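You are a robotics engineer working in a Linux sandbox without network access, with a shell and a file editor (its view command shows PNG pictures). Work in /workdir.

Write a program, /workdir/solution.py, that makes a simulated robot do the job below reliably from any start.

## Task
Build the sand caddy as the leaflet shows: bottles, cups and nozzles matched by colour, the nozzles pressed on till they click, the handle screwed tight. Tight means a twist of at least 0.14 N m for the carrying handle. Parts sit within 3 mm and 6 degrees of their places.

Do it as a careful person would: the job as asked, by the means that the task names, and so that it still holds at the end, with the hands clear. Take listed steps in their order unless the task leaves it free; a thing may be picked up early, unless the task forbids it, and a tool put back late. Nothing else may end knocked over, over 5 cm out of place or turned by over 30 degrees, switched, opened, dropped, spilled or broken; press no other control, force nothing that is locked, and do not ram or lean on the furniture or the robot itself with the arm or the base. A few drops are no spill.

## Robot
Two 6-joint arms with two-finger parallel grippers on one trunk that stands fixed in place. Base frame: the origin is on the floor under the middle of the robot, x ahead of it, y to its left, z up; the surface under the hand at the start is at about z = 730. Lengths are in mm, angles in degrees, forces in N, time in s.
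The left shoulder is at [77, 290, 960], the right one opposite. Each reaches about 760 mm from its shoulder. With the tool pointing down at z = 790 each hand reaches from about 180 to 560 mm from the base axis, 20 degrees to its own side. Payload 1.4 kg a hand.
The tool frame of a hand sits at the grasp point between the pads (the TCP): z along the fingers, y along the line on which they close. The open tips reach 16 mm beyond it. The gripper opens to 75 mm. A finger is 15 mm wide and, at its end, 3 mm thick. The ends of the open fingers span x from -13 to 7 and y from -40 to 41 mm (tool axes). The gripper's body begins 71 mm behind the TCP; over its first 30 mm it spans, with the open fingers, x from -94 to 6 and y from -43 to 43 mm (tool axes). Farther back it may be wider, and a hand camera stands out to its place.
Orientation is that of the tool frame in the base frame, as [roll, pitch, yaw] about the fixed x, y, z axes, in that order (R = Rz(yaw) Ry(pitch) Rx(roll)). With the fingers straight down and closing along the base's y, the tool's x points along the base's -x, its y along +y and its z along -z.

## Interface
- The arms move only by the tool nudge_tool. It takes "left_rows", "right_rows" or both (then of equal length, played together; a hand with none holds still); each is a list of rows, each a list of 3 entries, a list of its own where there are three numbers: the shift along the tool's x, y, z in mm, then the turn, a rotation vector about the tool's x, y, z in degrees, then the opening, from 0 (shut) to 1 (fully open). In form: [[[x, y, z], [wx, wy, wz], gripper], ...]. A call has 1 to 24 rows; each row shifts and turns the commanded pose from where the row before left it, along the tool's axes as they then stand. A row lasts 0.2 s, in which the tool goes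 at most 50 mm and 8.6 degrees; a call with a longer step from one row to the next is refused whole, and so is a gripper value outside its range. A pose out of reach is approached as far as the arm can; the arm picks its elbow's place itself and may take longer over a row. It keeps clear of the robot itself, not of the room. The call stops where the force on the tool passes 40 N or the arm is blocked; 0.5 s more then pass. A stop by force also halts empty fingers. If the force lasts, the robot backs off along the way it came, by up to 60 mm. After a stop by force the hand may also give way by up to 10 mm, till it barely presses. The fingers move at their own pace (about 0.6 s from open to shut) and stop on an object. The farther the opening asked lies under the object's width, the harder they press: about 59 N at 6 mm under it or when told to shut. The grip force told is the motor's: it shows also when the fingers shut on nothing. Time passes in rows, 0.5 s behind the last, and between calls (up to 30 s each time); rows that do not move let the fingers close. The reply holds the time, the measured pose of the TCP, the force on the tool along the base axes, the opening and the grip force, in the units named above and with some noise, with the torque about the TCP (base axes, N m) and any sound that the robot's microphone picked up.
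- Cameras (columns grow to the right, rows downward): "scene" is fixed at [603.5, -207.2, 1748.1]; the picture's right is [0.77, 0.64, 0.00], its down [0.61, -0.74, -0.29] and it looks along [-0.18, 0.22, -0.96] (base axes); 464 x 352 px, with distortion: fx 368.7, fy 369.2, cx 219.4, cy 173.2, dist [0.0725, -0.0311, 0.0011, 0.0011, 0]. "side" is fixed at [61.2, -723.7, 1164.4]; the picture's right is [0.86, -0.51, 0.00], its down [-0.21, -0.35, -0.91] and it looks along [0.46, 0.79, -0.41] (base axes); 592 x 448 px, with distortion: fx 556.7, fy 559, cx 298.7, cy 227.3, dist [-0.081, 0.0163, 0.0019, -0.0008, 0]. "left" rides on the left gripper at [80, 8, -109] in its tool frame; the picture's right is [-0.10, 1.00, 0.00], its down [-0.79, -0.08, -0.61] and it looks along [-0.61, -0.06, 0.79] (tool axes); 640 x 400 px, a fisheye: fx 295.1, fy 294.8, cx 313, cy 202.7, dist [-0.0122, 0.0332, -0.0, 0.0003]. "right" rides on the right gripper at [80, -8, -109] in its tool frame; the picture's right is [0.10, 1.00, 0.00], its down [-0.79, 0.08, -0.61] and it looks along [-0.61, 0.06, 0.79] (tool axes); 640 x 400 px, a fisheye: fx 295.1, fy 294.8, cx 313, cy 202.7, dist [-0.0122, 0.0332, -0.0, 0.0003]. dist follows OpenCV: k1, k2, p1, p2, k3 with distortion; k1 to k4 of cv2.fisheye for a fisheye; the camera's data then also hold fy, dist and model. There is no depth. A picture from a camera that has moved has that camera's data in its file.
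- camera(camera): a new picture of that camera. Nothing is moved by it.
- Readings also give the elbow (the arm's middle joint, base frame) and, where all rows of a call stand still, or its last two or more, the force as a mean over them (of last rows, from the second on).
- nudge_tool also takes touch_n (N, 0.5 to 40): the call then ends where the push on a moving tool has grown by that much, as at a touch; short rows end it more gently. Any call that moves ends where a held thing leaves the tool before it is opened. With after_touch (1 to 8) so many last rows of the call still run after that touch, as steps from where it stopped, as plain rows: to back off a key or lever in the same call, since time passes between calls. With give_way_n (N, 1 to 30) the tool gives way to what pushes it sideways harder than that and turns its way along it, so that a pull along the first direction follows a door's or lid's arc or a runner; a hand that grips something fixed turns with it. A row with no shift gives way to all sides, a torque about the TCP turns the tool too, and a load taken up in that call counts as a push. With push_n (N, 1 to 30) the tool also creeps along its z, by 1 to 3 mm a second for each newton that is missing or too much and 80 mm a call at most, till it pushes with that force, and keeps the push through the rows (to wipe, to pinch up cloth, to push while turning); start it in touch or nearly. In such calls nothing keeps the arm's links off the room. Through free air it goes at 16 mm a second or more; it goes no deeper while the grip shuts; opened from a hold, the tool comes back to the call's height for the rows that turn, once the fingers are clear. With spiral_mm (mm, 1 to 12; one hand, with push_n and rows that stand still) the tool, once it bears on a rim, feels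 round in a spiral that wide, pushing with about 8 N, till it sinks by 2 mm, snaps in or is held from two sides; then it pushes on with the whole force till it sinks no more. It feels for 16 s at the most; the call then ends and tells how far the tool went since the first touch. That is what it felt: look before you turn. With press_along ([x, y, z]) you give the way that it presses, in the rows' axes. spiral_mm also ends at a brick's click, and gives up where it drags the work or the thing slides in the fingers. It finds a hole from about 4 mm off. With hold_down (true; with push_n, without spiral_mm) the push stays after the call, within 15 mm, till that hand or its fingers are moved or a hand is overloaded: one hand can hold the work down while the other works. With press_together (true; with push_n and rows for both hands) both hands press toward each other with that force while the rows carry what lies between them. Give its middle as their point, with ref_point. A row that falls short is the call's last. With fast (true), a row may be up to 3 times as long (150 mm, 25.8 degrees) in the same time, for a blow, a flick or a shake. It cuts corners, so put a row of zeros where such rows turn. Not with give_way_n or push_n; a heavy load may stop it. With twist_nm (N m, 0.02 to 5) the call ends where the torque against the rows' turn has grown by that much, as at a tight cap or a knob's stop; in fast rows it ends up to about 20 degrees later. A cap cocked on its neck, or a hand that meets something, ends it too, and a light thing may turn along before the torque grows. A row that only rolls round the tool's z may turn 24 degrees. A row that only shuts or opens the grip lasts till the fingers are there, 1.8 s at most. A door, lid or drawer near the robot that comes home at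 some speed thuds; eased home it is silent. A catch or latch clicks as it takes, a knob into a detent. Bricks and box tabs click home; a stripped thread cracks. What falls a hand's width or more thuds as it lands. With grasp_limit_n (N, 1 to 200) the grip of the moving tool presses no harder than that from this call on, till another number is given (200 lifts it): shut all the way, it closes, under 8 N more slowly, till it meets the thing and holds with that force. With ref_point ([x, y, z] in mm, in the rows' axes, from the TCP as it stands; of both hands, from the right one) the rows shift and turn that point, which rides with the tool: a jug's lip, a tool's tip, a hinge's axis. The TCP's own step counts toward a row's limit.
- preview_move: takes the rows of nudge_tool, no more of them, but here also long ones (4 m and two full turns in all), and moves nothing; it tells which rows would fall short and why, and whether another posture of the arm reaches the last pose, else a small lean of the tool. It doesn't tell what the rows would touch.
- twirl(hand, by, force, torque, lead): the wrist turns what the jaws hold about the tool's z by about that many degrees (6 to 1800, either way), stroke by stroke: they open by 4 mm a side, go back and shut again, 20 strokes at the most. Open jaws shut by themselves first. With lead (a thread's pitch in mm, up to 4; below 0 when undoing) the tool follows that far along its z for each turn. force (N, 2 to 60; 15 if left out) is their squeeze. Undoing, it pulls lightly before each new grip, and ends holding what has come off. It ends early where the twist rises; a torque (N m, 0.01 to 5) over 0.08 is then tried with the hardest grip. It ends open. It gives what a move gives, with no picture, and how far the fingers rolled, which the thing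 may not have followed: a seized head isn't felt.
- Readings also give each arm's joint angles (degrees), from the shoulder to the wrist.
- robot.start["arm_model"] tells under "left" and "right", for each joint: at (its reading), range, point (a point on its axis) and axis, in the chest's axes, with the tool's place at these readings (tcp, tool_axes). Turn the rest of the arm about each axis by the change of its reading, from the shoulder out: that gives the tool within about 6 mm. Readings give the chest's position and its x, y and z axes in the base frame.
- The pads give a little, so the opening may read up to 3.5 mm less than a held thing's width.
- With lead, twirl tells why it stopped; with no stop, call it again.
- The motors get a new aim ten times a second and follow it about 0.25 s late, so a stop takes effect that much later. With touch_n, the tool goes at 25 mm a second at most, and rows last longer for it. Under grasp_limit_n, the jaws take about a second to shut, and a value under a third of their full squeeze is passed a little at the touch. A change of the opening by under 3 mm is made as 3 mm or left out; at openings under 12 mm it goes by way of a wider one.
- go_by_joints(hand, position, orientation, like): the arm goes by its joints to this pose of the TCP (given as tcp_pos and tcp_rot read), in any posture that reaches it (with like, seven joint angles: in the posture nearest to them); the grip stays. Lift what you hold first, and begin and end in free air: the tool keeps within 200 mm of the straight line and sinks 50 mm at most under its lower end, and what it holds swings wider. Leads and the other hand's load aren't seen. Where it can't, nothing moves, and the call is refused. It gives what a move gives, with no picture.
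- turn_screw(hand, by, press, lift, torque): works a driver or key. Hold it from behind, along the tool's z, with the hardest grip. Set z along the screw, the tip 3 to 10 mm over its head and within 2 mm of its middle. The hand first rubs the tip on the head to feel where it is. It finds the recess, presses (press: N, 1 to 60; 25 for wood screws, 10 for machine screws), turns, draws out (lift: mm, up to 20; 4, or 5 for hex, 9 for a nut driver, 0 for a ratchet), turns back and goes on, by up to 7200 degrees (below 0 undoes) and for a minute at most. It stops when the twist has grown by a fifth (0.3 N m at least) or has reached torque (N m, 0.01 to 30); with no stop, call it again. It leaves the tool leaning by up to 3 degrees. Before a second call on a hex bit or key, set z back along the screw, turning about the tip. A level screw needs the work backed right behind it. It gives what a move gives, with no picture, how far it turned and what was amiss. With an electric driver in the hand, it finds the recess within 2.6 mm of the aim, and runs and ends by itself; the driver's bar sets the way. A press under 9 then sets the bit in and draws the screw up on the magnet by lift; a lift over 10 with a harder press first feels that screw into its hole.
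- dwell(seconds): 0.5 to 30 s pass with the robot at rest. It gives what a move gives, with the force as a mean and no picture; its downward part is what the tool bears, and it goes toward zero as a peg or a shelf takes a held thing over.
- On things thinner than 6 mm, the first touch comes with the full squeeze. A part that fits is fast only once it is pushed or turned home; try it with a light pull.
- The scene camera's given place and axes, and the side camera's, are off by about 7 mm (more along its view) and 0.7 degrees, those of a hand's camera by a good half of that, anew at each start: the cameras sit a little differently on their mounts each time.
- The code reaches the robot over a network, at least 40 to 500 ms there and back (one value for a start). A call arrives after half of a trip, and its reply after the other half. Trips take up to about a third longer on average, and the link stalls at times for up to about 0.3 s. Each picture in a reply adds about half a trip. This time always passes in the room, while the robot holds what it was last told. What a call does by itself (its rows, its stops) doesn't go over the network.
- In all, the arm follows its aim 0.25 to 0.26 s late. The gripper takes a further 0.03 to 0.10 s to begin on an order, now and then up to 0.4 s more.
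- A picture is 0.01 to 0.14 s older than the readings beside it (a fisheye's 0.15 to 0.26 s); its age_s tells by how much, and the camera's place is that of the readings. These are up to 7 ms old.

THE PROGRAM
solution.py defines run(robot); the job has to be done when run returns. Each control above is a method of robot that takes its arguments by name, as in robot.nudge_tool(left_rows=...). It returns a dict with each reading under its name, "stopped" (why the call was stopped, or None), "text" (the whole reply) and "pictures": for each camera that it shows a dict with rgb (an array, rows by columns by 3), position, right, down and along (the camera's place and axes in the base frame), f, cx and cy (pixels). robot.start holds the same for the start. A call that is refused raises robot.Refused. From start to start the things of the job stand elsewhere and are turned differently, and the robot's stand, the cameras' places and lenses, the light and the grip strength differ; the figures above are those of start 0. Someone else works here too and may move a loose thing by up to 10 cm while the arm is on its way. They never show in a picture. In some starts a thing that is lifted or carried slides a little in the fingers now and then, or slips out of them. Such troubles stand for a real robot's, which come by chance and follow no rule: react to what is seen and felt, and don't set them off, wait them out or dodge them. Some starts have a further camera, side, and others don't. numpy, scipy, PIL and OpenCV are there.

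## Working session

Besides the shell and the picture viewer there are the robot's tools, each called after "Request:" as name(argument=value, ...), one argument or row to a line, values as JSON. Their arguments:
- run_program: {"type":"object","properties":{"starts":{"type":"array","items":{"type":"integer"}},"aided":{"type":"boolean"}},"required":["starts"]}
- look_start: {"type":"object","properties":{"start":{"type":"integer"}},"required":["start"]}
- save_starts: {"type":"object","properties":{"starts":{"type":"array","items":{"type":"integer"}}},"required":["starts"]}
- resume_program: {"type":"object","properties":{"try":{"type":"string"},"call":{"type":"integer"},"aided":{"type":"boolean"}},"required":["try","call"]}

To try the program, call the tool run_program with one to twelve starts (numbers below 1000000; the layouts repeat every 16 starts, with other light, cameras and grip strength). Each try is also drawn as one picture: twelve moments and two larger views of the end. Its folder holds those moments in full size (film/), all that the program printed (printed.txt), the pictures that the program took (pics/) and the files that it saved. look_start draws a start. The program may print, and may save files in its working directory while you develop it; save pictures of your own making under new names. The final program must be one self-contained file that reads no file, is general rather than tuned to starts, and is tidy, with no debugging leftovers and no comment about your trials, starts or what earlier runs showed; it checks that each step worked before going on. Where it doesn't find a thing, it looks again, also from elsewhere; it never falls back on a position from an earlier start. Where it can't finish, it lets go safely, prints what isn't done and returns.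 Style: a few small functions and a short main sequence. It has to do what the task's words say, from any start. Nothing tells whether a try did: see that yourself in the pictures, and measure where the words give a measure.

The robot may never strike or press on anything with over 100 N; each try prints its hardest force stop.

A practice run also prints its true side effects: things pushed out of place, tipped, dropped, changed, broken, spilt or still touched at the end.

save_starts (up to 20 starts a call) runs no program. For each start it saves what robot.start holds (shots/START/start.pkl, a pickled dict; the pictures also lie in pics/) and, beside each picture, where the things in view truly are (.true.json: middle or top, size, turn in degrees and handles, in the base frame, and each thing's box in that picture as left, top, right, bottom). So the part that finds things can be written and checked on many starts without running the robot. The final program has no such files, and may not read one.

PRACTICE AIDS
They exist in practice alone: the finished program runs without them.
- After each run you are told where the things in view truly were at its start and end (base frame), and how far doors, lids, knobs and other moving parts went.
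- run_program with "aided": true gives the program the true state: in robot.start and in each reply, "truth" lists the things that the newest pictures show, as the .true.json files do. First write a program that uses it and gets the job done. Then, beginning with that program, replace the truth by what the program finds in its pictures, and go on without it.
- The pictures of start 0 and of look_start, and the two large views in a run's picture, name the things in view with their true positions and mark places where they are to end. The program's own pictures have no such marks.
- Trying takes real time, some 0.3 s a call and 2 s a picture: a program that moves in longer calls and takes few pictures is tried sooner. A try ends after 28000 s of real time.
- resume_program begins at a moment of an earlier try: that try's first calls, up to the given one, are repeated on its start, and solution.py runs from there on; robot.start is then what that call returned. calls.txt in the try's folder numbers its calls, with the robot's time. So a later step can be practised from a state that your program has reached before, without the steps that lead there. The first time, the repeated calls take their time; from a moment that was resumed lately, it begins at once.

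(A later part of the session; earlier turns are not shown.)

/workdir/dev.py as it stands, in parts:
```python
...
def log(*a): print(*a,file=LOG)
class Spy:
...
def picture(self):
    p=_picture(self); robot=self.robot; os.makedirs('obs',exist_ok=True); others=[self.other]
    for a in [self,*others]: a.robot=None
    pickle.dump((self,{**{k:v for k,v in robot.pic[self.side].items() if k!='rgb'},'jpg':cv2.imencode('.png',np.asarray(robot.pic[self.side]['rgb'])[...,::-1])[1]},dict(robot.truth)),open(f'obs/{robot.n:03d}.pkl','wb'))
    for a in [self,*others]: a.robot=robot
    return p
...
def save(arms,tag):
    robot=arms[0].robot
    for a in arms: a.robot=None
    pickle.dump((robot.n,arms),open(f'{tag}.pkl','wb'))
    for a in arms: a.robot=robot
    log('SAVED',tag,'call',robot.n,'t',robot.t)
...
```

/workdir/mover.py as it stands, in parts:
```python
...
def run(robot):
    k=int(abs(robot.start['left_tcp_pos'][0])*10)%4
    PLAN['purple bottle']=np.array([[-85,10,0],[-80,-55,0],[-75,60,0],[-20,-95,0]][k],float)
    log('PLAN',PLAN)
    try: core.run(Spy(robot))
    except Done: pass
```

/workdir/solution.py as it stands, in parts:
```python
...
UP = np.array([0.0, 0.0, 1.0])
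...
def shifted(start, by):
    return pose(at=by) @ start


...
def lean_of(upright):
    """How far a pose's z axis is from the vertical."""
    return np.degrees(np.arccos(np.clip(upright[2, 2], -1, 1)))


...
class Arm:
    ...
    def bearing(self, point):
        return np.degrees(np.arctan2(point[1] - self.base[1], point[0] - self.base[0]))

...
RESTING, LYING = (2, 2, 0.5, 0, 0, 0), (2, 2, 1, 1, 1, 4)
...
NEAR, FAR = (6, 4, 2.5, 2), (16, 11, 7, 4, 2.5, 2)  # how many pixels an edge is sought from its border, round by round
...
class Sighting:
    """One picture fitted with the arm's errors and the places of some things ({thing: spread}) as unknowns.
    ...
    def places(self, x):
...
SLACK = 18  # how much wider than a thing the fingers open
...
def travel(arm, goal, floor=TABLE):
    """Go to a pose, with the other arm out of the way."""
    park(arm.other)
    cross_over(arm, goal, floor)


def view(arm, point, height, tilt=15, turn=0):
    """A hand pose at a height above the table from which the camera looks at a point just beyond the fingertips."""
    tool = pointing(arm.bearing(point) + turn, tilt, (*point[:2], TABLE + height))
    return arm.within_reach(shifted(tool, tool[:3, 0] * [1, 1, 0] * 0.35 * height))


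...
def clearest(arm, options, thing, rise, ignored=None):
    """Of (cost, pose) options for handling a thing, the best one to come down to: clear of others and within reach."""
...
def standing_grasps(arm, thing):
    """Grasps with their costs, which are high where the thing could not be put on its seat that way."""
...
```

Request:
run_program(
  starts=[142,143,144,145,158,159,160,161],
  aided=false,
)

```text
start 142: the program ran to its end; ended at 852 s after 636 calls; force stops 0; side effects: none; picture: runs/066_start142/film.png
truly, at the start (base frame, mm): caddy foot middle [449.0, -41.0, 747.0], turned 151.0 degrees; red sand bottle middle [503.0, 157.0, 772.0], turned -140.0 degrees; yellow sand bottle middle [505.0, 345.0, 772.0], turned -65.0 degrees; green sand bottle middle [506.0, 251.0, 772.0], turned -90.0 degrees; blue sand bottle middle [227.0, 301.0, 768.0], turned -118.0 degrees; purple sand bottle middle [420.0, 206.0, 772.0], turned -65.0 degrees; red nozzle middle [489.0, -320.0, 749.0], turned -88.0 degrees; yellow nozzle middle [406.0, -410.0, 749.0], turned -88.0 degrees; green nozzle middle [401.0, -240.0, 749.0], turned -88.0 degrees; blue nozzle middle [405.0, -324.0, 749.0], turned -88.0 degrees; purple nozzle middle [483.0, -235.0, 749.0], turned -88.0 degrees; carrying handle middle [492.0, -415.0, 812.0], turned -88.0 degrees; nozzle tray middle [449.0, -327.0, 738.0], turned -88.0 degrees; bottle tray middle [464.0, 252.0, 737.0], turned -90.0 degrees; batik mat middle [680.0, -342.0, 754.0], its own corners [[761.0, -301.0, 731.0], [679.0, -440.0, 733.0], [738.0, -390.0, 754.0], [622.0, -274.0, 731.0]], 22% lying open; caddy leaflet middle [695.0, -20.0, 863.0], turned -88.0 degrees
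truly, at the end (base frame, mm): caddy foot middle [319.0, -28.0, 747.0], turned 152.0 degrees; red sand bottle middle [345.0, 21.0, 782.0], turned -167.0 degrees; yellow sand bottle middle [280.0, 12.0, 782.0], turned -164.0 degrees; green sand bottle middle [268.0, -53.0, 782.0], turned 177.0 degrees; blue sand bottle middle [326.0, -84.0, 782.0], turned 104.0 degrees; purple sand bottle middle [375.0, -38.0, 782.0], turned -99.0 degrees; red nozzle middle [345.0, 21.0, 827.0], turned -76.0 degrees; yellow nozzle middle [280.0, 12.0, 827.0], turned -15.0 degrees; green nozzle middle [268.0, -53.0, 827.0], turned -48.0 degrees; blue nozzle middle [326.0, -84.0, 827.0], turned -24.0 degrees; purple nozzle middle [375.0, -38.0, 827.0], turned -56.0 degrees; carrying handle middle [319.0, -28.0, 829.0], turned -26.0 degrees; nozzle tray middle [449.0, -327.0, 738.0], turned -88.0 degrees; bottle tray middle [464.0, 252.0, 737.0], turned -90.0 degrees; batik mat middle [680.0, -342.0, 754.0], its own corners [[761.0, -301.0, 731.0], [679.0, -440.0, 733.0], [738.0, -390.0, 754.0], [622.0, -274.0, 731.0]], 22% lying open
The sand caddy is built.

start 143: the program ran to its end; ended at 861 s after 591 calls; force stops 0; side effects: none; picture: runs/066_start143/film.png
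truly, at the start (base frame, mm): caddy foot middle [458.0, 30.0, 747.0], turned -95.0 degrees; red sand bottle middle [503.0, 227.0, 772.0], turned -140.0 degrees; yellow sand bottle middle [503.0, 415.0, 772.0], turned -65.0 degrees; green sand bottle middle [505.0, 321.0, 772.0], turned -90.0 degrees; blue sand bottle middle [285.0, 365.0, 768.0], turned 141.0 degrees; purple sand bottle middle [419.0, 275.0, 772.0], turned -65.0 degrees; red nozzle middle [483.0, -258.0, 749.0], turned -98.0 degrees; yellow nozzle middle [385.0, -332.0, 749.0], turned -98.0 degrees; green nozzle middle [410.0, -164.0, 749.0], turned -98.0 degrees; blue nozzle middle [399.0, -247.0, 749.0], turned -98.0 degrees; purple nozzle middle [492.0, -173.0, 749.0], turned -98.0 degrees; carrying handle middle [469.0, -352.0, 812.0], turned -98.0 degrees; nozzle tray middle [442.0, -257.0, 738.0], turned -98.0 degrees; bottle tray middle [463.0, 321.0, 737.0], turned -90.0 degrees; batik mat middle [681.0, -292.0, 754.0], its own corners [[761.0, -251.0, 731.0], [679.0, -390.0, 733.0], [738.0, -340.0, 754.0], [622.0, -224.0, 731.0]], 22% lying open
truly, at the end (base frame, mm): caddy foot middle [317.0, 18.0, 747.0], turned -93.0 degrees; red sand bottle middle [260.0, 20.0, 782.0], turned 153.0 degrees; yellow sand bottle middle [298.0, -35.0, 782.0], turned -136.0 degrees; green sand bottle middle [360.0, -17.0, 782.0], turned -141.0 degrees; blue sand bottle middle [365.0, 49.0, 782.0], turned 64.0 degrees; purple sand bottle middle [302.0, 72.0, 782.0], turned -106.0 degrees; red nozzle middle [260.0, 20.0, 827.0], turned -87.0 degrees; yellow nozzle middle [298.0, -35.0, 828.0], turned -46.0 degrees; green nozzle middle [360.0, -17.0, 827.0], turned -75.0 degrees; blue nozzle middle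 [365.0, 49.0, 827.0], turned -56.0 degrees; purple nozzle middle [302.0, 72.0, 827.0], turned -57.0 degrees; carrying handle middle [317.0, 18.0, 829.0], turned -40.0 degrees; bottle tray middle [463.0, 321.0, 737.0], turned -90.0 degrees; nozzle tray middle [442.0, -257.0, 738.0], turned -98.0 degrees; teal t-shirt middle [701.0, 395.0, 762.0], its own corners (two of the hem, then the upper outer ends) [[622.0, 390.0, 731.0], [694.0, 399.0, 731.0], [750.0, 297.0, 731.0], [646.0, 472.0, 731.0]], the middle of its top edge [785.0, 373.0, 735.0], 20% lying open
The sand caddy is built.

start 144: the program ran to its end; ended at 834 s after 619 calls; force stops 0; side effects: none; picture: runs/066_start144/film.png
truly, at the start (base frame, mm): caddy foot middle [512.0, 38.0, 747.0], turned 28.0 degrees; red sand bottle middle [553.0, 227.0, 772.0], turned -140.0 degrees; yellow sand bottle middle [553.0, 415.0, 772.0], turned -65.0 degrees; green sand bottle middle [555.0, 321.0, 772.0], turned -90.0 degrees; blue sand bottle middle [295.0, 350.0, 768.0], turned 129.0 degrees; purple sand bottle middle [469.0, 275.0, 772.0], turned -65.0 degrees; red nozzle middle [532.0, -252.0, 749.0], turned -94.0 degrees; yellow nozzle middle [440.0, -332.0, 749.0], turned -94.0 degrees; green nozzle middle [454.0, -163.0, 749.0], turned -94.0 degrees; blue nozzle middle [448.0, -247.0, 749.0], turned -94.0 degrees; purple nozzle middle [536.0, -167.0, 749.0], turned -94.0 degrees; carrying handle middle [525.0, -347.0, 812.0], turned -94.0 degrees; nozzle tray middle [492.0, -254.0, 738.0], turned -94.0 degrees; bottle tray middle [513.0, 321.0, 737.0], turned -90.0 degrees; batik mat middle [731.0, -292.0, 754.0], its own corners [[811.0, -251.0, 731.0], [729.0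, -390.0, 733.0], [788.0, -340.0, 754.0], [672.0, -224.0, 731.0]], 22% lying open
truly, at the end (base frame, mm): caddy foot middle [319.0, 25.0, 747.0], turned 27.0 degrees; red sand bottle middle [343.0, -25.0, 782.0], turned -140.0 degrees; yellow sand bottle middle [373.0, 33.0, 782.0], turned -119.0 degrees; green sand bottle middle [328.0, 79.0, 782.0], turned -111.0 degrees; blue sand bottle middle [269.0, 50.0, 782.0], turned 47.0 degrees; purple sand bottle middle [279.0, -15.0, 782.0], turned -116.0 degrees; red nozzle middle [343.0, -25.0, 828.0], turned -95.0 degrees; yellow nozzle middle [373.0, 33.0, 827.0], turned -41.0 degrees; green nozzle middle [328.0, 79.0, 827.0], turned -57.0 degrees; blue nozzle middle [269.0, 50.0, 827.0], turned -41.0 degrees; purple nozzle middle [279.0, -15.0, 827.0], turned -56.0 degrees; carrying handle middle [319.0, 25.0, 829.0], turned -36.0 degrees; nozzle tray middle [492.0, -254.0, 738.0], turned -94.0 degrees; bottle tray middle [513.0, 321.0, 737.0], turned -90.0 degrees
The sand caddy is built.

start 145: the program ran to its end; ended at 1076 s after 634 calls; force stops 0; side effects: none; picture: runs/066_start145/film.png
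truly, at the start (base frame, mm): caddy foot middle [526.0, -56.0, 747.0], turned 85.0 degrees; red sand bottle middle [562.0, 167.0, 772.0], turned -137.0 degrees; yellow sand bottle middle [551.0, 354.0, 772.0], turned -62.0 degrees; green sand bottle middle [558.0, 261.0, 772.0], turned -87.0 degrees; blue sand bottle middle [453.0, 319.0, 772.0], turned 74.0 degrees; purple sand bottle middle [475.0, 210.0, 772.0], turned -62.0 degrees; red nozzle middle [553.0, -314.0, 749.0], turned -90.0 degrees; yellow nozzle middle [467.0, -401.0, 749.0], turned -90.0 degrees; green nozzle middle [468.0, -231.0, 749.0], turned -90.0 degrees; blue nozzle middle [469.0, -315.0, 749.0], turned -90.0 degrees; purple nozzle middle [551.0, -229.0, 749.0], turned -90.0 degrees; carrying handle middle [553.0, -409.0, 812.0], turned -90.0 degrees; bottle tray middle [516.0, 258.0, 737.0], turned -87.0 degrees; nozzle tray middle [513.0, -319.0, 738.0], turned -90.0 degrees; teal t-shirt middle [751.0, 345.0, 762.0], its own corners (two of the hem, then the upper outer ends) [[672.0, 340.0, 731.0], [744.0, 349.0, 731.0], [800.0, 247.0, 731.0], [696.0, 422.0, 731.0]], the middle of its top edge [835.0, 323.0, 735.0], 20% lying open
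truly, at the end (base frame, mm): caddy foot middle [315.0, -26.0, 747.0], turned 83.0 degrees; red sand bottle middle [370.0, -33.0, 782.0], turned -169.0 degrees; yellow sand bottle middle [339.0, 26.0, 782.0], turned -92.0 degrees; green sand bottle middle [274.0, 13.0, 782.0], turned -175.0 degrees; blue sand bottle middle [266.0, -53.0, 782.0], turned -27.0 degrees; purple sand bottle middle [326.0, -81.0, 782.0], turned -104.0 degrees; red nozzle middle [370.0, -33.0, 827.0], turned 32.0 degrees; yellow nozzle middle [339.0, 26.0, 827.0], turned -27.0 degrees; green nozzle middle [274.0, 13.0, 827.0], turned -44.0 degrees; blue nozzle middle [266.0, -53.0, 827.0], turned -17.0 degrees; purple nozzle middle [326.0, -81.0, 827.0], turned -59.0 degrees; carrying handle middle [315.0, -26.0, 829.0], turned -30.0 degrees; nozzle tray middle [513.0, -319.0, 738.0], turned -90.0 degrees; bottle tray middle [516.0, 258.0, 737.0], turned -87.0 degrees
The sand caddy is built.

start 158: the program ran to its end; ended at 1515 s after 887 calls; force stops 0; side effects: none; picture: runs/066_start158/film.png
truly, at the start (base frame, mm): caddy foot middle [449.0, -41.0, 747.0], turned 151.0 degrees; red sand bottle middle [503.0, 157.0, 772.0], turned -140.0 degrees; yellow sand bottle middle [505.0, 345.0, 772.0], turned -65.0 degrees; green sand bottle middle [506.0, 251.0, 772.0], turned -90.0 degrees; blue sand bottle middle [227.0, 301.0, 768.0], turned -118.0 degrees; purple sand bottle middle [420.0, 206.0, 772.0], turned -65.0 degrees; red nozzle middle [489.0, -320.0, 749.0], turned -88.0 degrees; yellow nozzle middle [406.0, -410.0, 749.0], turned -88.0 degrees; green nozzle middle [401.0, -240.0, 749.0], turned -88.0 degrees; blue nozzle middle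 [405.0, -324.0, 749.0], turned -88.0 degrees; purple nozzle middle [483.0, -235.0, 749.0], turned -88.0 degrees; carrying handle middle [492.0, -415.0, 812.0], turned -88.0 degrees; nozzle tray middle [449.0, -327.0, 738.0], turned -88.0 degrees; bottle tray middle [464.0, 252.0, 737.0], turned -90.0 degrees; teal t-shirt middle [701.0, 345.0, 762.0], its own corners (two of the hem, then the upper outer ends) [[622.0, 340.0, 731.0], [694.0, 349.0, 731.0], [750.0, 247.0, 731.0], [646.0, 422.0, 731.0]], the middle of its top edge [785.0, 323.0, 735.0], 20% lying open
truly, at the end (base frame, mm): caddy foot middle [319.0, -29.0, 747.0], turned 152.0 degrees; red sand bottle middle [345.0, 21.0, 782.0], turned -166.0 degrees; yellow sand bottle middle [280.0, 11.0, 782.0], turned -163.0 degrees; green sand bottle middle [268.0, -54.0, 782.0], turned -142.0 degrees; blue sand bottle middle [327.0, -84.0, 782.0], turned 132.0 degrees; purple sand bottle middle [374.0, -39.0, 782.0], turned -100.0 degrees; red nozzle middle [345.0, 21.0, 827.0], turned -76.0 degrees; yellow nozzle middle [280.0, 11.0, 827.0], turned -17.0 degrees; green nozzle middle [268.0, -54.0, 827.0], turned -48.0 degrees; blue nozzle middle [327.0, -84.0, 827.0], turned -24.0 degrees; purple nozzle middle [374.0, -39.0, 827.0], turned -56.0 degrees; carrying handle middle [319.0, -29.0, 829.0], turned -41.0 degrees; nozzle tray middle [449.0, -327.0, 738.0], turned -88.0 degrees; bottle tray middle [464.0, 252.0, 737.0], turned -90.0 degrees; batik mat middle [680.0, -342.0, 754.0], its own corners [[761.0, -301.0, 731.0], [679.0, -440.0, 733.0], [738.0, -390.0, 754.0], [622.0, -274.0, 731.0]], 22% lying open
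Trying again: the blue bottle doesn't go in
The sand caddy is built.

start 159: the program ran to its end; ended at 866 s after 584 calls; force stops 0; side effects: none; picture: runs/066_start159/film.png
truly, at the start (base frame, mm): caddy foot middle [458.0, 30.0, 747.0], turned -95.0 degrees; red sand bottle middle [503.0, 227.0, 772.0], turned -140.0 degrees; yellow sand bottle middle [503.0, 415.0, 772.0], turned -65.0 degrees; green sand bottle middle [505.0, 321.0, 772.0], turned -90.0 degrees; blue sand bottle middle [285.0, 365.0, 768.0], turned 141.0 degrees; purple sand bottle middle [419.0, 275.0, 772.0], turned -65.0 degrees; red nozzle middle [483.0, -258.0, 749.0], turned -98.0 degrees; yellow nozzle middle [385.0, -332.0, 749.0], turned -98.0 degrees; green nozzle middle [410.0, -164.0, 749.0], turned -98.0 degrees; blue nozzle middle [399.0, -247.0, 749.0], turned -98.0 degrees; purple nozzle middle [492.0, -173.0, 749.0], turned -98.0 degrees; carrying handle middle [469.0, -352.0, 812.0], turned -98.0 degrees; nozzle tray middle [442.0, -257.0, 738.0], turned -98.0 degrees; bottle tray middle [463.0, 321.0, 737.0], turned -90.0 degrees; batik mat middle [681.0, -292.0, 754.0], its own corners [[761.0, -251.0, 731.0], [679.0, -390.0, 733.0], [738.0, -340.0, 754.0], [622.0, -224.0, 731.0]], 22% lying open; caddy leaflet middle [731.0, 48.0, 863.0], turned -100.0 degrees
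truly, at the end (base frame, mm): caddy foot middle [320.0, 19.0, 747.0], turned -93.0 degrees; red sand bottle middle [264.0, 22.0, 782.0], turned 154.0 degrees; yellow sand bottle middle [298.0, -33.0, 782.0], turned -136.0 degrees; green sand bottle middle [363.0, -17.0, 782.0], turned -140.0 degrees; blue sand bottle middle [368.0, 49.0, 782.0], turned 65.0 degrees; purple sand bottle middle [306.0, 73.0, 782.0], turned -105.0 degrees; red nozzle middle [264.0, 22.0, 827.0], turned -87.0 degrees; yellow nozzle middle [298.0, -33.0, 827.0], turned -45.0 degrees; green nozzle middle [363.0, -17.0, 827.0], turned -76.0 degrees; blue nozzle middle [368.0, 49.0, 827.0], turned -77.0 degrees; purple nozzle middle [306.0, 73.0, 827.0], turned -57.0 degrees; carrying handle middle [320.0, 19.0, 829.0], turned -41.0 degrees; bottle tray middle [463.0, 321.0, 737.0], turned -90.0 degrees; nozzle tray middle [442.0, -257.0, 738.0], turned -98.0 degrees; teal t-shirt middle [701.0, 395.0, 762.0], its own corners (two of the hem, then the upper outer ends) [[622.0, 390.0, 731.0], [694.0, 399.0, 731.0], [750.0, 297.0, 731.0], [646.0, 472.0, 731.0]], the middle of its top edge [785.0, 373.0, 735.0], 20% lying open
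The sand caddy is built.

start 160: the program ran to its end; ended at 806 s after 586 calls; force stops 0; side effects: none; picture: runs/066_start160/film.png
truly, at the start (base frame, mm): caddy foot middle [512.0, 38.0, 747.0], turned 28.0 degrees; red sand bottle middle [553.0, 227.0, 772.0], turned -140.0 degrees; yellow sand bottle middle [553.0, 415.0, 772.0], turned -65.0 degrees; green sand bottle middle [555.0, 321.0, 772.0], turned -90.0 degrees; blue sand bottle middle [295.0, 350.0, 768.0], turned 129.0 degrees; purple sand bottle middle [469.0, 275.0, 772.0], turned -65.0 degrees; red nozzle middle [532.0, -252.0, 749.0], turned -94.0 degrees; yellow nozzle middle [440.0, -332.0, 749.0], turned -94.0 degrees; green nozzle middle [454.0, -163.0, 749.0], turned -94.0 degrees; blue nozzle middle [448.0, -247.0, 749.0], turned -94.0 degrees; purple nozzle middle [536.0, -167.0, 749.0], turned -94.0 degrees; carrying handle middle [525.0, -347.0, 812.0], turned -94.0 degrees; bottle tray middle [513.0, 321.0, 737.0], turned -90.0 degrees; nozzle tray middle [492.0, -254.0, 738.0], turned -94.0 degrees; caddy leaflet middle [756.0, 52.0, 863.0], turned -86.0 degrees
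truly, at the end (base frame, mm): caddy foot middle [311.0, 24.0, 747.0], turned 26.0 degrees; red sand bottle middle [335.0, -26.0, 782.0], turned -141.0 degrees; yellow sand bottle middle [366.0, 30.0, 782.0], turned -120.0 degrees; green sand bottle middle [322.0, 80.0, 782.0], turned -113.0 degrees; blue sand bottle middle [261.0, 50.0, 782.0], turned 27.0 degrees; purple sand bottle middle [269.0, -15.0, 782.0], turned -117.0 degrees; red nozzle middle [335.0, -26.0, 827.0], turned -94.0 degrees; yellow nozzle middle [366.0, 30.0, 827.0], turned -41.0 degrees; green nozzle middle [322.0, 80.0, 827.0], turned -56.0 degrees; blue nozzle middle [261.0, 50.0, 827.0], turned -60.0 degrees; purple nozzle middle [269.0, -15.0, 827.0], turned -55.0 degrees; carrying handle middle [311.0, 24.0, 829.0], turned -35.0 degrees; nozzle tray middle [492.0, -254.0, 738.0], turned -94.0 degrees; bottle tray middle [513.0, 321.0, 737.0], turned -90.0 degrees
The sand caddy is built.

start 161: the program ran to its end; ended at 991 s after 675 calls; force stops 0; side effects: none; picture: runs/066_start161/film.png
truly, at the start (base frame, mm): caddy foot middle [526.0, -56.0, 747.0], turned 85.0 degrees; red sand bottle middle [562.0, 167.0, 772.0], turned -137.0 degrees; yellow sand bottle middle [551.0, 354.0, 772.0], turned -62.0 degrees; green sand bottle middle [558.0, 261.0, 772.0], turned -87.0 degrees; blue sand bottle middle [453.0, 319.0, 772.0], turned 74.0 degrees; purple sand bottle middle [475.0, 210.0, 772.0], turned -62.0 degrees; red nozzle middle [553.0, -314.0, 749.0], turned -90.0 degrees; yellow nozzle middle [467.0, -401.0, 749.0], turned -90.0 degrees; green nozzle middle [468.0, -231.0, 749.0], turned -90.0 degrees; blue nozzle middle [469.0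, -315.0, 749.0], turned -90.0 degrees; purple nozzle middle [551.0, -229.0, 749.0], turned -90.0 degrees; carrying handle middle [553.0, -409.0, 812.0], turned -90.0 degrees; bottle tray middle [516.0, 258.0, 737.0], turned -87.0 degrees; nozzle tray middle [513.0, -319.0, 738.0], turned -90.0 degrees; caddy leaflet middle [746.0, 4.0, 863.0], turned -90.0 degrees
truly, at the end (base frame, mm): caddy foot middle [316.0, -29.0, 747.0], turned 88.0 degrees; red sand bottle middle [371.0, -30.0, 782.0], turned -169.0 degrees; yellow sand bottle middle [334.0, 24.0, 782.0], turned -81.0 degrees; green sand bottle middle [271.0, 6.0, 782.0], turned -156.0 degrees; blue sand bottle middle [270.0, -60.0, 782.0], turned -27.0 degrees; purple sand bottle middle [331.0, -83.0, 782.0], turned -104.0 degrees; red nozzle middle [371.0, -30.0, 828.0], turned 32.0 degrees; yellow nozzle middle [334.0, 24.0, 827.0], turned -27.0 degrees; green nozzle middle [271.0, 6.0, 827.0], turned -44.0 degrees; blue nozzle middle [270.0, -60.0, 827.0], turned -19.0 degrees; purple nozzle middle [331.0, -83.0, 827.0], turned -60.0 degrees; carrying handle middle [316.0, -29.0, 829.0], turned -31.0 degrees; nozzle tray middle [513.0, -319.0, 738.0], turned -90.0 degrees; bottle tray middle [516.0, 258.0, 737.0], turned -87.0 degrees
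Trying again: the yellow bottle has slipped
The sand caddy is built.
```

```bash
cd /workdir && ls runs/066_start158/pics | grep png | tr '\n' ' ' | cut -c1-2500; echo; grep -n camera runs/066_start158/calls.txt | sed -n 20,75p | awk '{printf "%s@%s ", $1, $2}'; cat goon.py | head -70
```

```text
000_left.png 000_right.png 000_scene.png 000_side.png 009_left.png 015_right.png 019_right.png 023_right.png 027_right.png 031_right.png 036_right.png 090_right.png 095_left.png 099_left.png 103_left.png 107_left.png 110_left.png 115_right.png 119_right.png 122_right.png 127_left.png 131_left.png 134_left.png 138_left.png 142_left.png 153_left.png 156_left.png 169_left.png 173_left.png 210_left.png 215_left.png 218_left.png 221_left.png 225_left.png 228_left.png 231_left.png 235_left.png 238_left.png 242_left.png 246_left.png 258_left.png 261_left.png 310_left.png 313_left.png 361_left.png 364_left.png 416_left.png 419_left.png 474_left.png 478_left.png 487_left.png 490_left.png 508_left.png 512_left.png 524_left.png 527_left.png 549_left.png 554_left.png 565_left.png 568_left.png 588_left.png 592_left.png 602_left.png 605_left.png 624_left.png 629_right.png 639_right.png 642_right.png 661_right.png 665_right.png 677_right.png 680_right.png 699_right.png 704_right.png 714_right.png 717_right.png 736_right.png 742_right.png 752_right.png 755_right.png 774_right.png 779_right.png 788_right.png 791_right.png 808_right.png 812_right.png 823_right.png 826_right.png 950_right.png 

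111:111@193.3 115:115@200.3 124:124@215.3 127:127@219.4 139:139@236.4 142:142@240.5 176:176@292.3 180:180@300.3 183:183@305.1 186:186@310.1 189:189@315.0 192:192@320.3 195:195@326.7 198:198@333.4 201:201@339.7 205:205@347.1 208:208@352.0 219:219@376.2 222:222@382.2 268:268@452.3 271:271@457.7 316:316@525.0 319:319@530.4 368:368@602.9 371:371@608.4 423:423@699.1 427:427@705.3 436:436@721.6 439:439@725.7 456:456@751.6 460:460@759.2 471:471@778.1 474:474@782.2 496:496@817.3 500:500@825.4 511:511@845.8 514:514@850.0 533:533@878.7 537:537@887.0 547:547@903.2 550:550@907.3 568:568@935.8 573:573@948.4 582:582@963.0 585:585@967.3 604:604@996.7 608:608@1005.5 619:619@1024.5 622:622@1029.9 641:641@1060.6 645:645@1067.2 655:655@1084.1 658:658@1088.2 677:677@1117.2 682:682@1127.3 692:692@1145.2 """Go on with the job from the state kept with a picture."""
from dev import *
FROM=open('/workdir/goon.txt').read().split()
def run(robot):
    robot=Spy(robot); A,_,_=pickle.load(open(f'/workdir/runs/{FROM[0]}/obs/{FROM[1]}.pkl','rb')); robot.n=int(FROM[1])
    left,right=sorted([A,A.other],key=lambda a:a.side); ARMS[:]=[left,right]
    for a in ARMS: a.robot=robot
    foot,*parts=left.things
    for part in [p for p in parts if not p.is_on][:int(FROM[2])]:
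        core.persist(core.put_on,left if part.kind=='bottle' else right,part,foot)
    for a in ARMS: core.free_hand(a)
```

View /workdir/runs/066_start158/film.png

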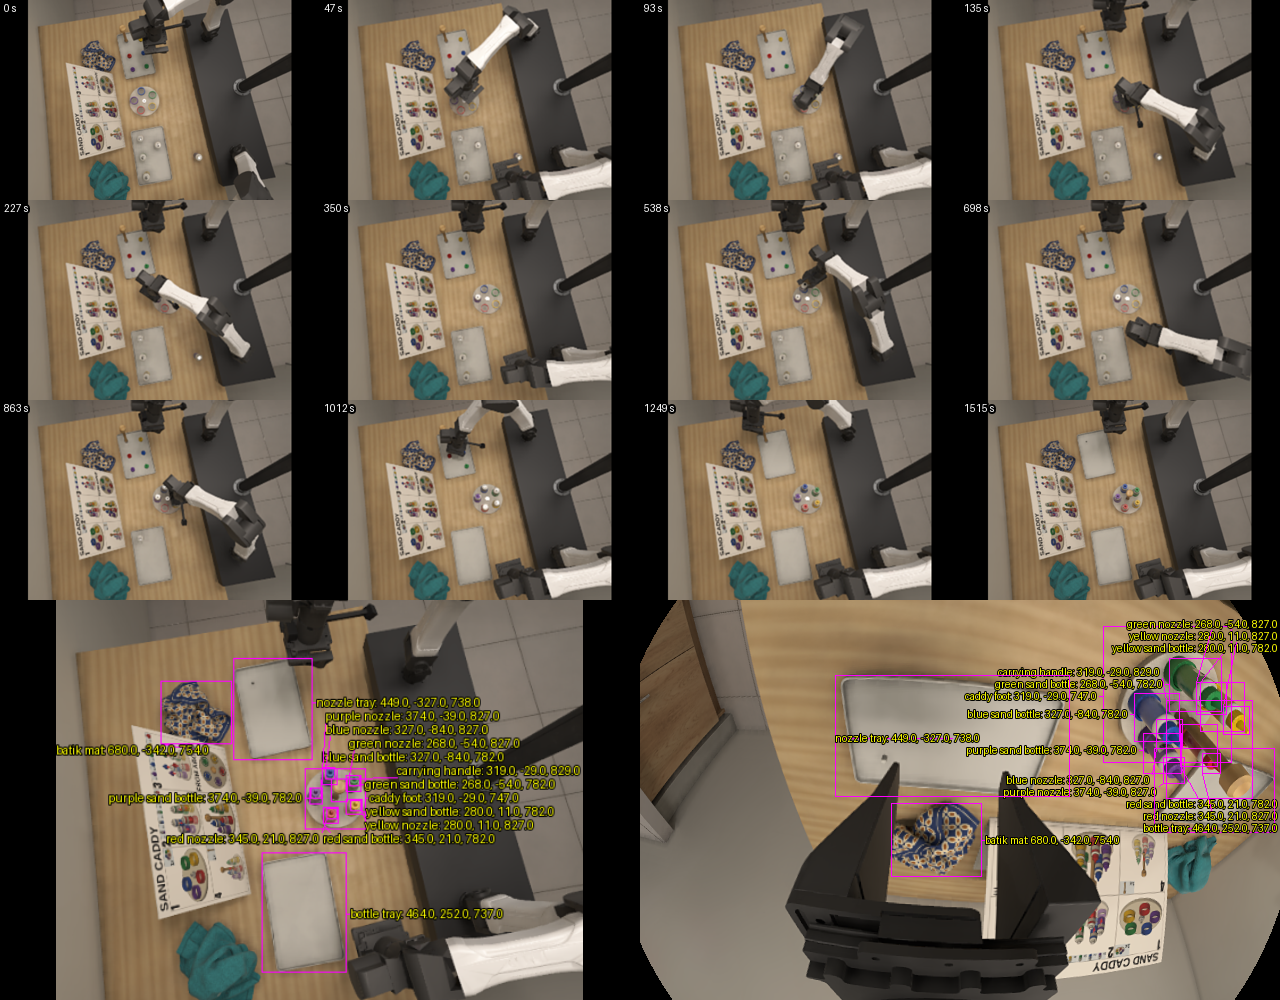

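```bash
cd /workdir && python3 - <<'E'
from PIL import Image, ImageDraw
names=[173,210,215,218,238,242,246,258,261,313,419,474,478,487,490,508]
W,H=480,300
m=Image.new('RGB',(W*4,H*4))
for i,n in enumerate(names):
    im=Image.open(f'runs/066_start158/pics/{n:03d}_left.png').convert('RGB').resize((W,H))
    ImageDraw.Draw(im).text((4,4),str(n),fill='yellow')
    m.paste(im,(i%4*W,i//4*H))
m.save('pics/m158.png')
E
sed -n 138,222p runs/066_start158/calls.txt | awk '{printf "%s:%s:%s ", $1,$2,substr($4,1,4)}'
```

```text
138:235.9:nudg 139:236.4:came 140:238.9:nudg 141:240.0:nudg 142:240.5:came 143:242.4:nudg 144:243.8:nudg 145:245.1:nudg 146:246.5:nudg 147:248.1:nudg 148:249.8:nudg 149:251.4:nudg 150:252.7:nudg 151:254.1:nudg 152:255.5:nudg 153:256.9:nudg 154:258.4:nudg 155:260.2:nudg 156:261.8:nudg 157:263.2:nudg 158:264.6:nudg 159:266.0:nudg 160:267.6:nudg 161:269.4:nudg 162:270.9:nudg 163:272.4:nudg 164:273.7:nudg 165:275.2:nudg 166:276.6:nudg 167:278.4:nudg 168:280.1:nudg 169:281.7:nudg 170:283.4:nudg 171:285.2:nudg 172:287.2:nudg 173:288.8:nudg 174:290.6:nudg 175:291.8:nudg 176:292.3:came 177:293.8:prev 178:298.6:nudg 179:299.8:nudg 180:300.3:came 181:303.6:nudg 182:304.7:nudg 183:305.1:came 184:308.4:nudg 185:309.5:nudg 186:310.1:came 187:313.4:nudg 188:314.6:nudg 189:315.0:came 190:318.7:nudg 191:319.8:nudg 192:320.3:came 193:325.1:nudg 194:326.3:nudg 195:326.7:came 196:331.8:nudg 197:333.0:nudg 198:333.4:came 199:338.1:nudg 200:339.3:nudg 201:339.7:came 202:341.2:prev 203:345.3:nudg 204:346.5:nudg 205:347.1:came 206:350.4:nudg 207:351.6:nudg 208:352.0:came 209:355.4:nudg 210:357.9:nudg 211:359.2:nudg 212:360.6:nudg 213:362.6:nudg 214:364.1:nudg 215:364.7:prev 216:370.6:nudg 217:374.6:nudg 218:375.8:nudg 219:376.2:came 220:380.6:nudg 221:381.7:nudg 222:382.2:came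 
```

View /workdir/pics/m158.png

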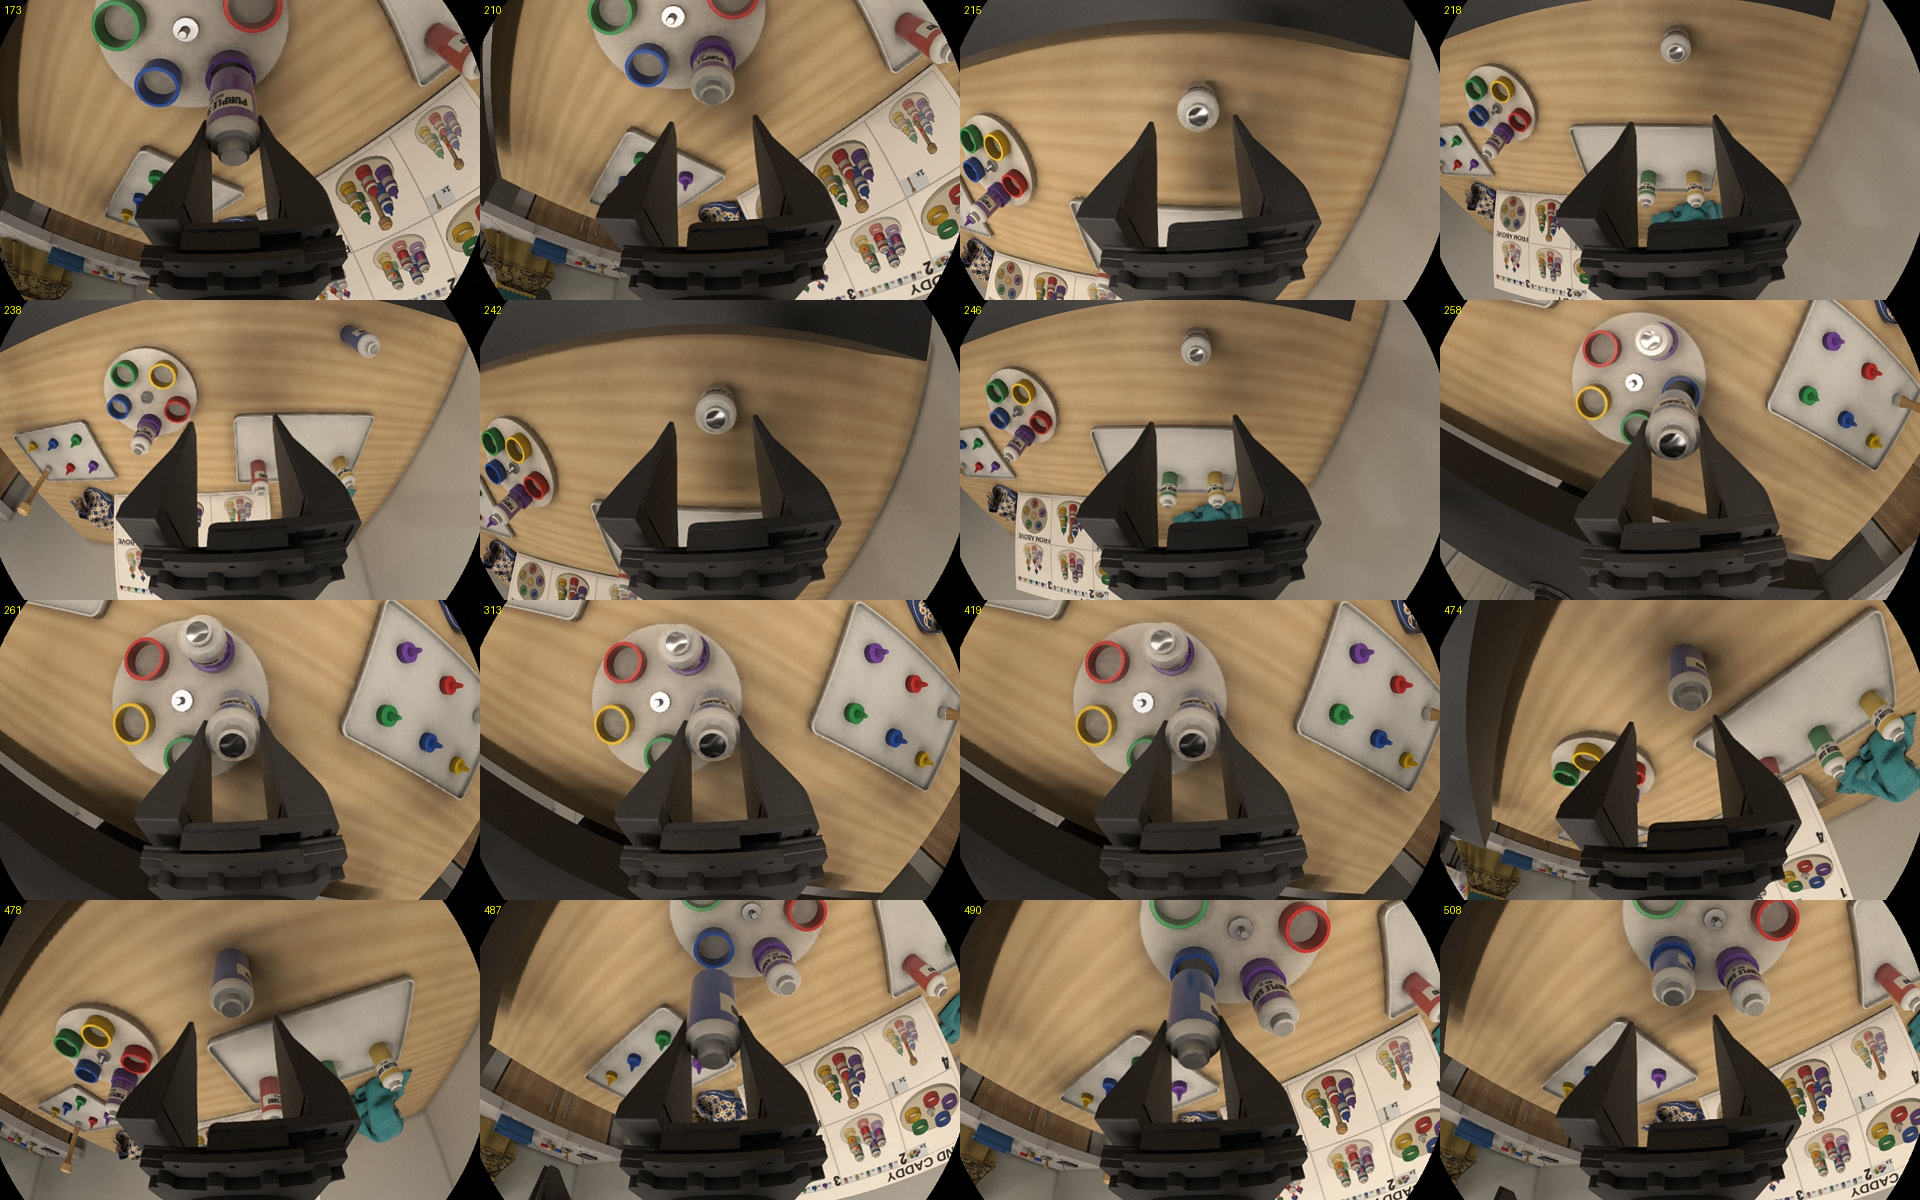

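```bash
cd /workdir && cat dev.py | head -120; cat full.py; cat chaos2.py
```

```text
"""Development hooks: logs every call, keeps the truth, draws the fits."""
import numpy as np, pickle, cv2, os, time, core
from core import *
np.set_printoptions(precision=2,suppress=True,linewidth=220)
LOG=open('dev.txt','a',buffering=1)
def log(*a): print(*a,file=LOG)
class Spy:
    def __init__(s,robot): s.r=robot; s.start=robot.start; s.Refused=robot.Refused; s.truth={}; s.n=0; s.note(robot.start); s.t=robot.start.get('t',0); s.pic=None
    def note(s,r):
        for t in r.get('truth') or []: s.truth[t['name']]=t
    def __getattr__(s,name):
        def call(**kw):
            r=getattr(s.r,name)(**kw); s.note(r); s.n+=1; s.t=r.get('t',s.t)
            if name=='camera': s.pic=r['pictures']; return r
            extra=[l for l in r['text'].split('\n') if not l.startswith(('t:','left_','right_','chest','left joints allow','right joints allow','stops so far','head pan'))]
            if (extra and extra!=['every row is in reach']) or r['stopped']: log('   !!',s.n,name,r['stopped'],extra)
            return r
        return call
    def true(s,thing):
        n={'foot':'caddy foot','handle':'carrying handle'}.get(thing.name,thing.name.replace('bottle','sand bottle')); t=s.truth.get(n)
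        return t and (t['centre'],t['yaw'],t['tilt'],t['foot_top_z'])
_init=Sighting.__init__; count=[0]; DRAW=[True]
def init(self,arm,picture,loose,reaches=NEAR,guess=None):
    t0=time.process_time(); _init(self,arm,picture,loose,reaches,guess); self.picture=picture; self.dt=time.process_time()-t0
    if guess is None or self.sought.kind=='foot': report(self)
def report(self,tag='fit'):
    count[0]+=1; arm,picture,loose=self.arm,self.picture,self.loose; mv=self.x[27:]
    log(f'   {tag} {count[0]} call {getattr(arm.robot,"n",0)}',' '.join(f'{t.name}:{self.match[t]:.2f}' for t in loose),'moved',mv,'pass',self.x[PASSING][:3],f'{self.dt:.1f}s')
    if DRAW[0]:
        im=cv2.resize(np.clip(picture.rgb,0,255).astype(np.uint8)[...,::-1],None,fx=2,fy=2,interpolation=cv2.INTER_CUBIC)
        scene=dict(zip(self.before,self.in_camera(self.x,self.before)))
        for t in loose:
            p,n,pa=outline(picture,scene,t)
            if not len(p): continue
            uv=picture.pixels(apply(scene[t],p)); off,w=picture.edges(uv,n,pa,2)
            for u,o,ww in zip(uv,off,w): cv2.circle(im,tuple(((u+.5)*2-.5).round().astype(int).tolist()),1,(255,255,255) if ww>0 and abs(o)<1.1 else (0,0,255),-1)
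        os.makedirs('fit',exist_ok=True); cv2.imwrite(f'fit/{count[0]:03d}.jpg',im,[cv2.IMWRITE_JPEG_QUALITY,85])
Sighting.__init__=init
_best=core.best_of
def best_of(ss):
    ss=list(ss); b=_best(ss); report(b,f'best of {len(ss)} (lean {lean_of(b.places(b.x)[b.sought]):.0f})'); return b
core.best_of=best_of
def state(arm,tag=''):
    p=arm.pose; log(f'{tag} call {arm.robot.n} t={arm.robot.t} {arm.side} at',p[:3,3],'head',round(heading_of(p),1),'tilt',round(180-lean_of(p),1),'lead',arm.command-arm.motors,'F',arm.force,'T',arm.torque,'open',arm.opening,arm.squeeze)
_glide=Arm.glide
def glide(self,*goals,**kw):
    r=_glide(self,*goals,**kw); log('   glide call',self.robot.n,'t',self.robot.t,'to',goals[-1][:3,3],'miss',self.pose[:3,3]-goals[-1][:3,3],'dq',self.links-self.solve(goals[-1]),'lead',self.command-self.links,'trim',self.trim); return r
Arm.glide=glide
_picture=Arm.picture
def picture(self):
    p=_picture(self); robot=self.robot; os.makedirs('obs',exist_ok=True); others=[self.other]
    for a in [self,*others]: a.robot=None
    pickle.dump((self,{**{k:v for k,v in robot.pic[self.side].items() if k!='rgb'},'jpg':cv2.imencode('.png',np.asarray(robot.pic[self.side]['rgb'])[...,::-1])[1]},dict(robot.truth)),open(f'obs/{robot.n:03d}.pkl','wb'))
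    for a in [self,*others]: a.robot=robot
    return p
Arm.picture=picture
_lower=core.lower
def lower(arm,thing,heading,aim):
    r=_lower(arm,thing,heading,aim); ax=pose((0,0,heading))[:3,:3]
    log(f'LOWER {thing.name} call {arm.robot.n} aim',(aim-thing.seat)@ax,'at',(thing.pose[:3,3]-thing.seat)@ax,f'sunk {r:.2f} lean {lean_of(thing.pose):.1f} F',arm.force); return r
core.lower=lower
_lead=Arm.lead_for
def lead_for(arm,force,point):
    t=[t for t in arm.things if t.carrier is arm]
    if t and t[0].base: log(f'   push {force} call {arm.robot.n} now at',t[0].pose[:3,3]-t[0].seat,'F',arm.force,'T',arm.torque,'open',arm.opening)
    return _lead(arm,force,point)
Arm.lead_for=lead_for
_put_on=core.put_on; ARMS=[]
_arm_init=Arm.__init__
def arm_init(self,*a): _arm_init(self,*a); ARMS.append(self)
Arm.__init__=arm_init
def put_on(arm,thing,foot):
    save(ARMS,'before_'+thing.name.replace(' ','_')); r=_put_on(arm,thing,foot); log('PLACED',thing.name,'call',arm.robot.n,'t',arm.robot.t,arm.robot.true(thing),'base',arm.robot.true(thing.base)); return r
core.put_on=put_on
_swing=core.swing
def swing(arm,point,turn):
    r=_swing(arm,point,turn); log('SWING',turn,'call',arm.robot.n,'miss',arm.pose[:3,3]-point,'F',arm.force,'T',arm.torque,'open',arm.opening,arm.squeeze); return r
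core.swing=swing
_print=print
def cprint(*a): _print(*a); log('PRINT',*a)
core.print=cprint
def save(arms,tag):
    robot=arms[0].robot
    for a in arms: a.robot=None
    pickle.dump((robot.n,arms),open(f'{tag}.pkl','wb'))
    for a in arms: a.robot=robot
    log('SAVED',tag,'call',robot.n,'t',robot.t)
def load(robot,path):
    robot.n,arms=pickle.load(open('/workdir/runs/'+path+'.pkl','rb'))
    for a in arms: a.robot=robot; a.clicked=False; a.views_taken=getattr(a,'views_taken',0)
    ARMS[:]=arms
    f,B,N,H=make_parts(); arms[0].other,arms[1].other=arms[1],arms[0]
    for t,new in zip(arms[0].things,[f,*B,*N,H]):
        for k,v in vars(new).items():
            if k not in ('carrier','place','base','berth') and (k!='upset' or k not in vars(t)): setattr(t,k,v)
    return arms

def wrap(name):
    f=getattr(core,name)
    def g(arm,thing,*a):
        log(name.upper(),thing.name,'call',arm.robot.n,arm.side,'est',None if thing.place is None else (thing.middle,round(lean_of(thing.pose))),'true',arm.robot.true(thing))
        r=f(arm,thing,*a); log('  ',name,'->',r,'call',arm.robot.n,'est',None if thing.place is None else (thing.middle,round(lean_of(thing.pose))),'true',arm.robot.true(thing),'tool',round(heading_of(arm.pose)),round(180-lean_of(arm.pose))); return r
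    setattr(core,name,g)
for name in ('pick_up','set_down','grip'): wrap(name)
from dev import *
def run(robot): core.run(Spy(robot))
"""The bottle stage, with drops injected into some carries."""
from dev import *
import dev
class Chaos(Spy):
    def __init__(s,robot):
        super().__init__(robot); s.rng=np.random.default_rng(int(abs(robot.start['left_tcp_pos'][0])*10)+7); s.fuse=None; s.held=None; s.drops=0; s.dropped=set()
    def nudge_tool(s,**kw):
        side='left' if 'left_rows' in kw else 'right'; rows=kw[side+'_rows']; arm=[a for a in ARMS if a.side==side][0]; load=arm.load
        plain=Spy.__getattr__(s,'nudge_tool')
        if load is not None and load.kind!='foot' and rows[0][2]==0:
            if load is not s.held:
                s.held=load; s.fuse=int(s.rng.integers(5,21)) if s.rng.random()<0.7 and s.drops<3 and load.name not in s.dropped else None
            if s.fuse is not None:
                if s.fuse<len(rows):
                    k=s.fuse; s.fuse=None; s.drops+=1; w=(load.width+14)/75; s.dropped.add(load.name)
                    new=rows[:k]+[[r[0],r[1],w] for r in rows[k:k+1]]+[[[0,0,0],[0,0,0],w]]*2+[[[0,0,0],[0,0,0],0]]*2
                    r=dict(plain(**{side+'_rows':new[:24]})); r['stopped']='slipped'; log('CHAOS dropped',load.name,'call',s.n,'from',load.pose[:3,3]); return r
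                s.fuse-=len(rows)
        elif load is None and s.held is not None and s.held.carrier not in ARMS: s.held=None
        return plain(**kw)
class Enough(BaseException): pass
_put=core.put_on; tries={}
def put_on(arm,thing,foot):
    tries[thing.name]=tries.get(thing.name,0)+1
    if thing.kind!='bottle' or tries[thing.name]>3: raise Enough(thing.name)
    return _put(arm,thing,foot)
core.put_on=put_on
def run(robot):
    try: core.run(Chaos(robot))
    except Enough as e: print('ended at',e); log('PRINT ended at',e)
```

```bash
cd /workdir && cat > near.py <<'E'
"""How well a bottle close to the arm's base is seen from several lookouts, and how it goes in."""
from dev import *
import dev
class Enough(BaseException): pass
_put=core.put_on; done=[]
def put_on(arm,thing,foot):
    if thing.name=='purple bottle': return
    if thing.name!='blue bottle': raise Enough(thing.name)
    if not done:
        done.append(1); known=thing.place.copy()
        grasp=clearest(arm,standing_grasps(arm,thing),thing,90,thing); arm.grip=(thing.width+SLACK)/75
        log('NEAR tilt',180-lean_of(grasp),'toward',np.sign((grasp[:3,2]@(thing.middle-arm.base))))
        above=shifted(grasp,UP*(thing.height-58+32)); aside=thing.middle-(0,0.4*arm.base[1],0)
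        for name,at in (('above',above),('high',view(arm,thing.middle,200,5)),('aside',view(arm,aside,200,5)),('aside0',view(arm,aside,200,5,-arm.bearing(aside)))):
            travel(arm,at); s=Sighting(arm,arm.picture(),{thing:RESTING},FAR); p=s.places(s.x)[thing]
            log('NEAR',name,f'score {s.score:.2f} support {s.support}','at',p[:3,3],'call',arm.robot.n)
    return _put(arm,thing,foot)
core.put_on=put_on
def run(robot):
    try: core.run(Spy(robot))
    except Enough as e: print('ended at',e)
E
echo "import sys; sys.path.insert(0,'/workdir'); from near import run" > solution.py; python3 -c "print([(s,s%16) for s in (158,9006,9022,9038,9002,9018)])"
```

```text
[(158, 14), (9006, 14), (9022, 14), (9038, 14), (9002, 10), (9018, 10)]
```

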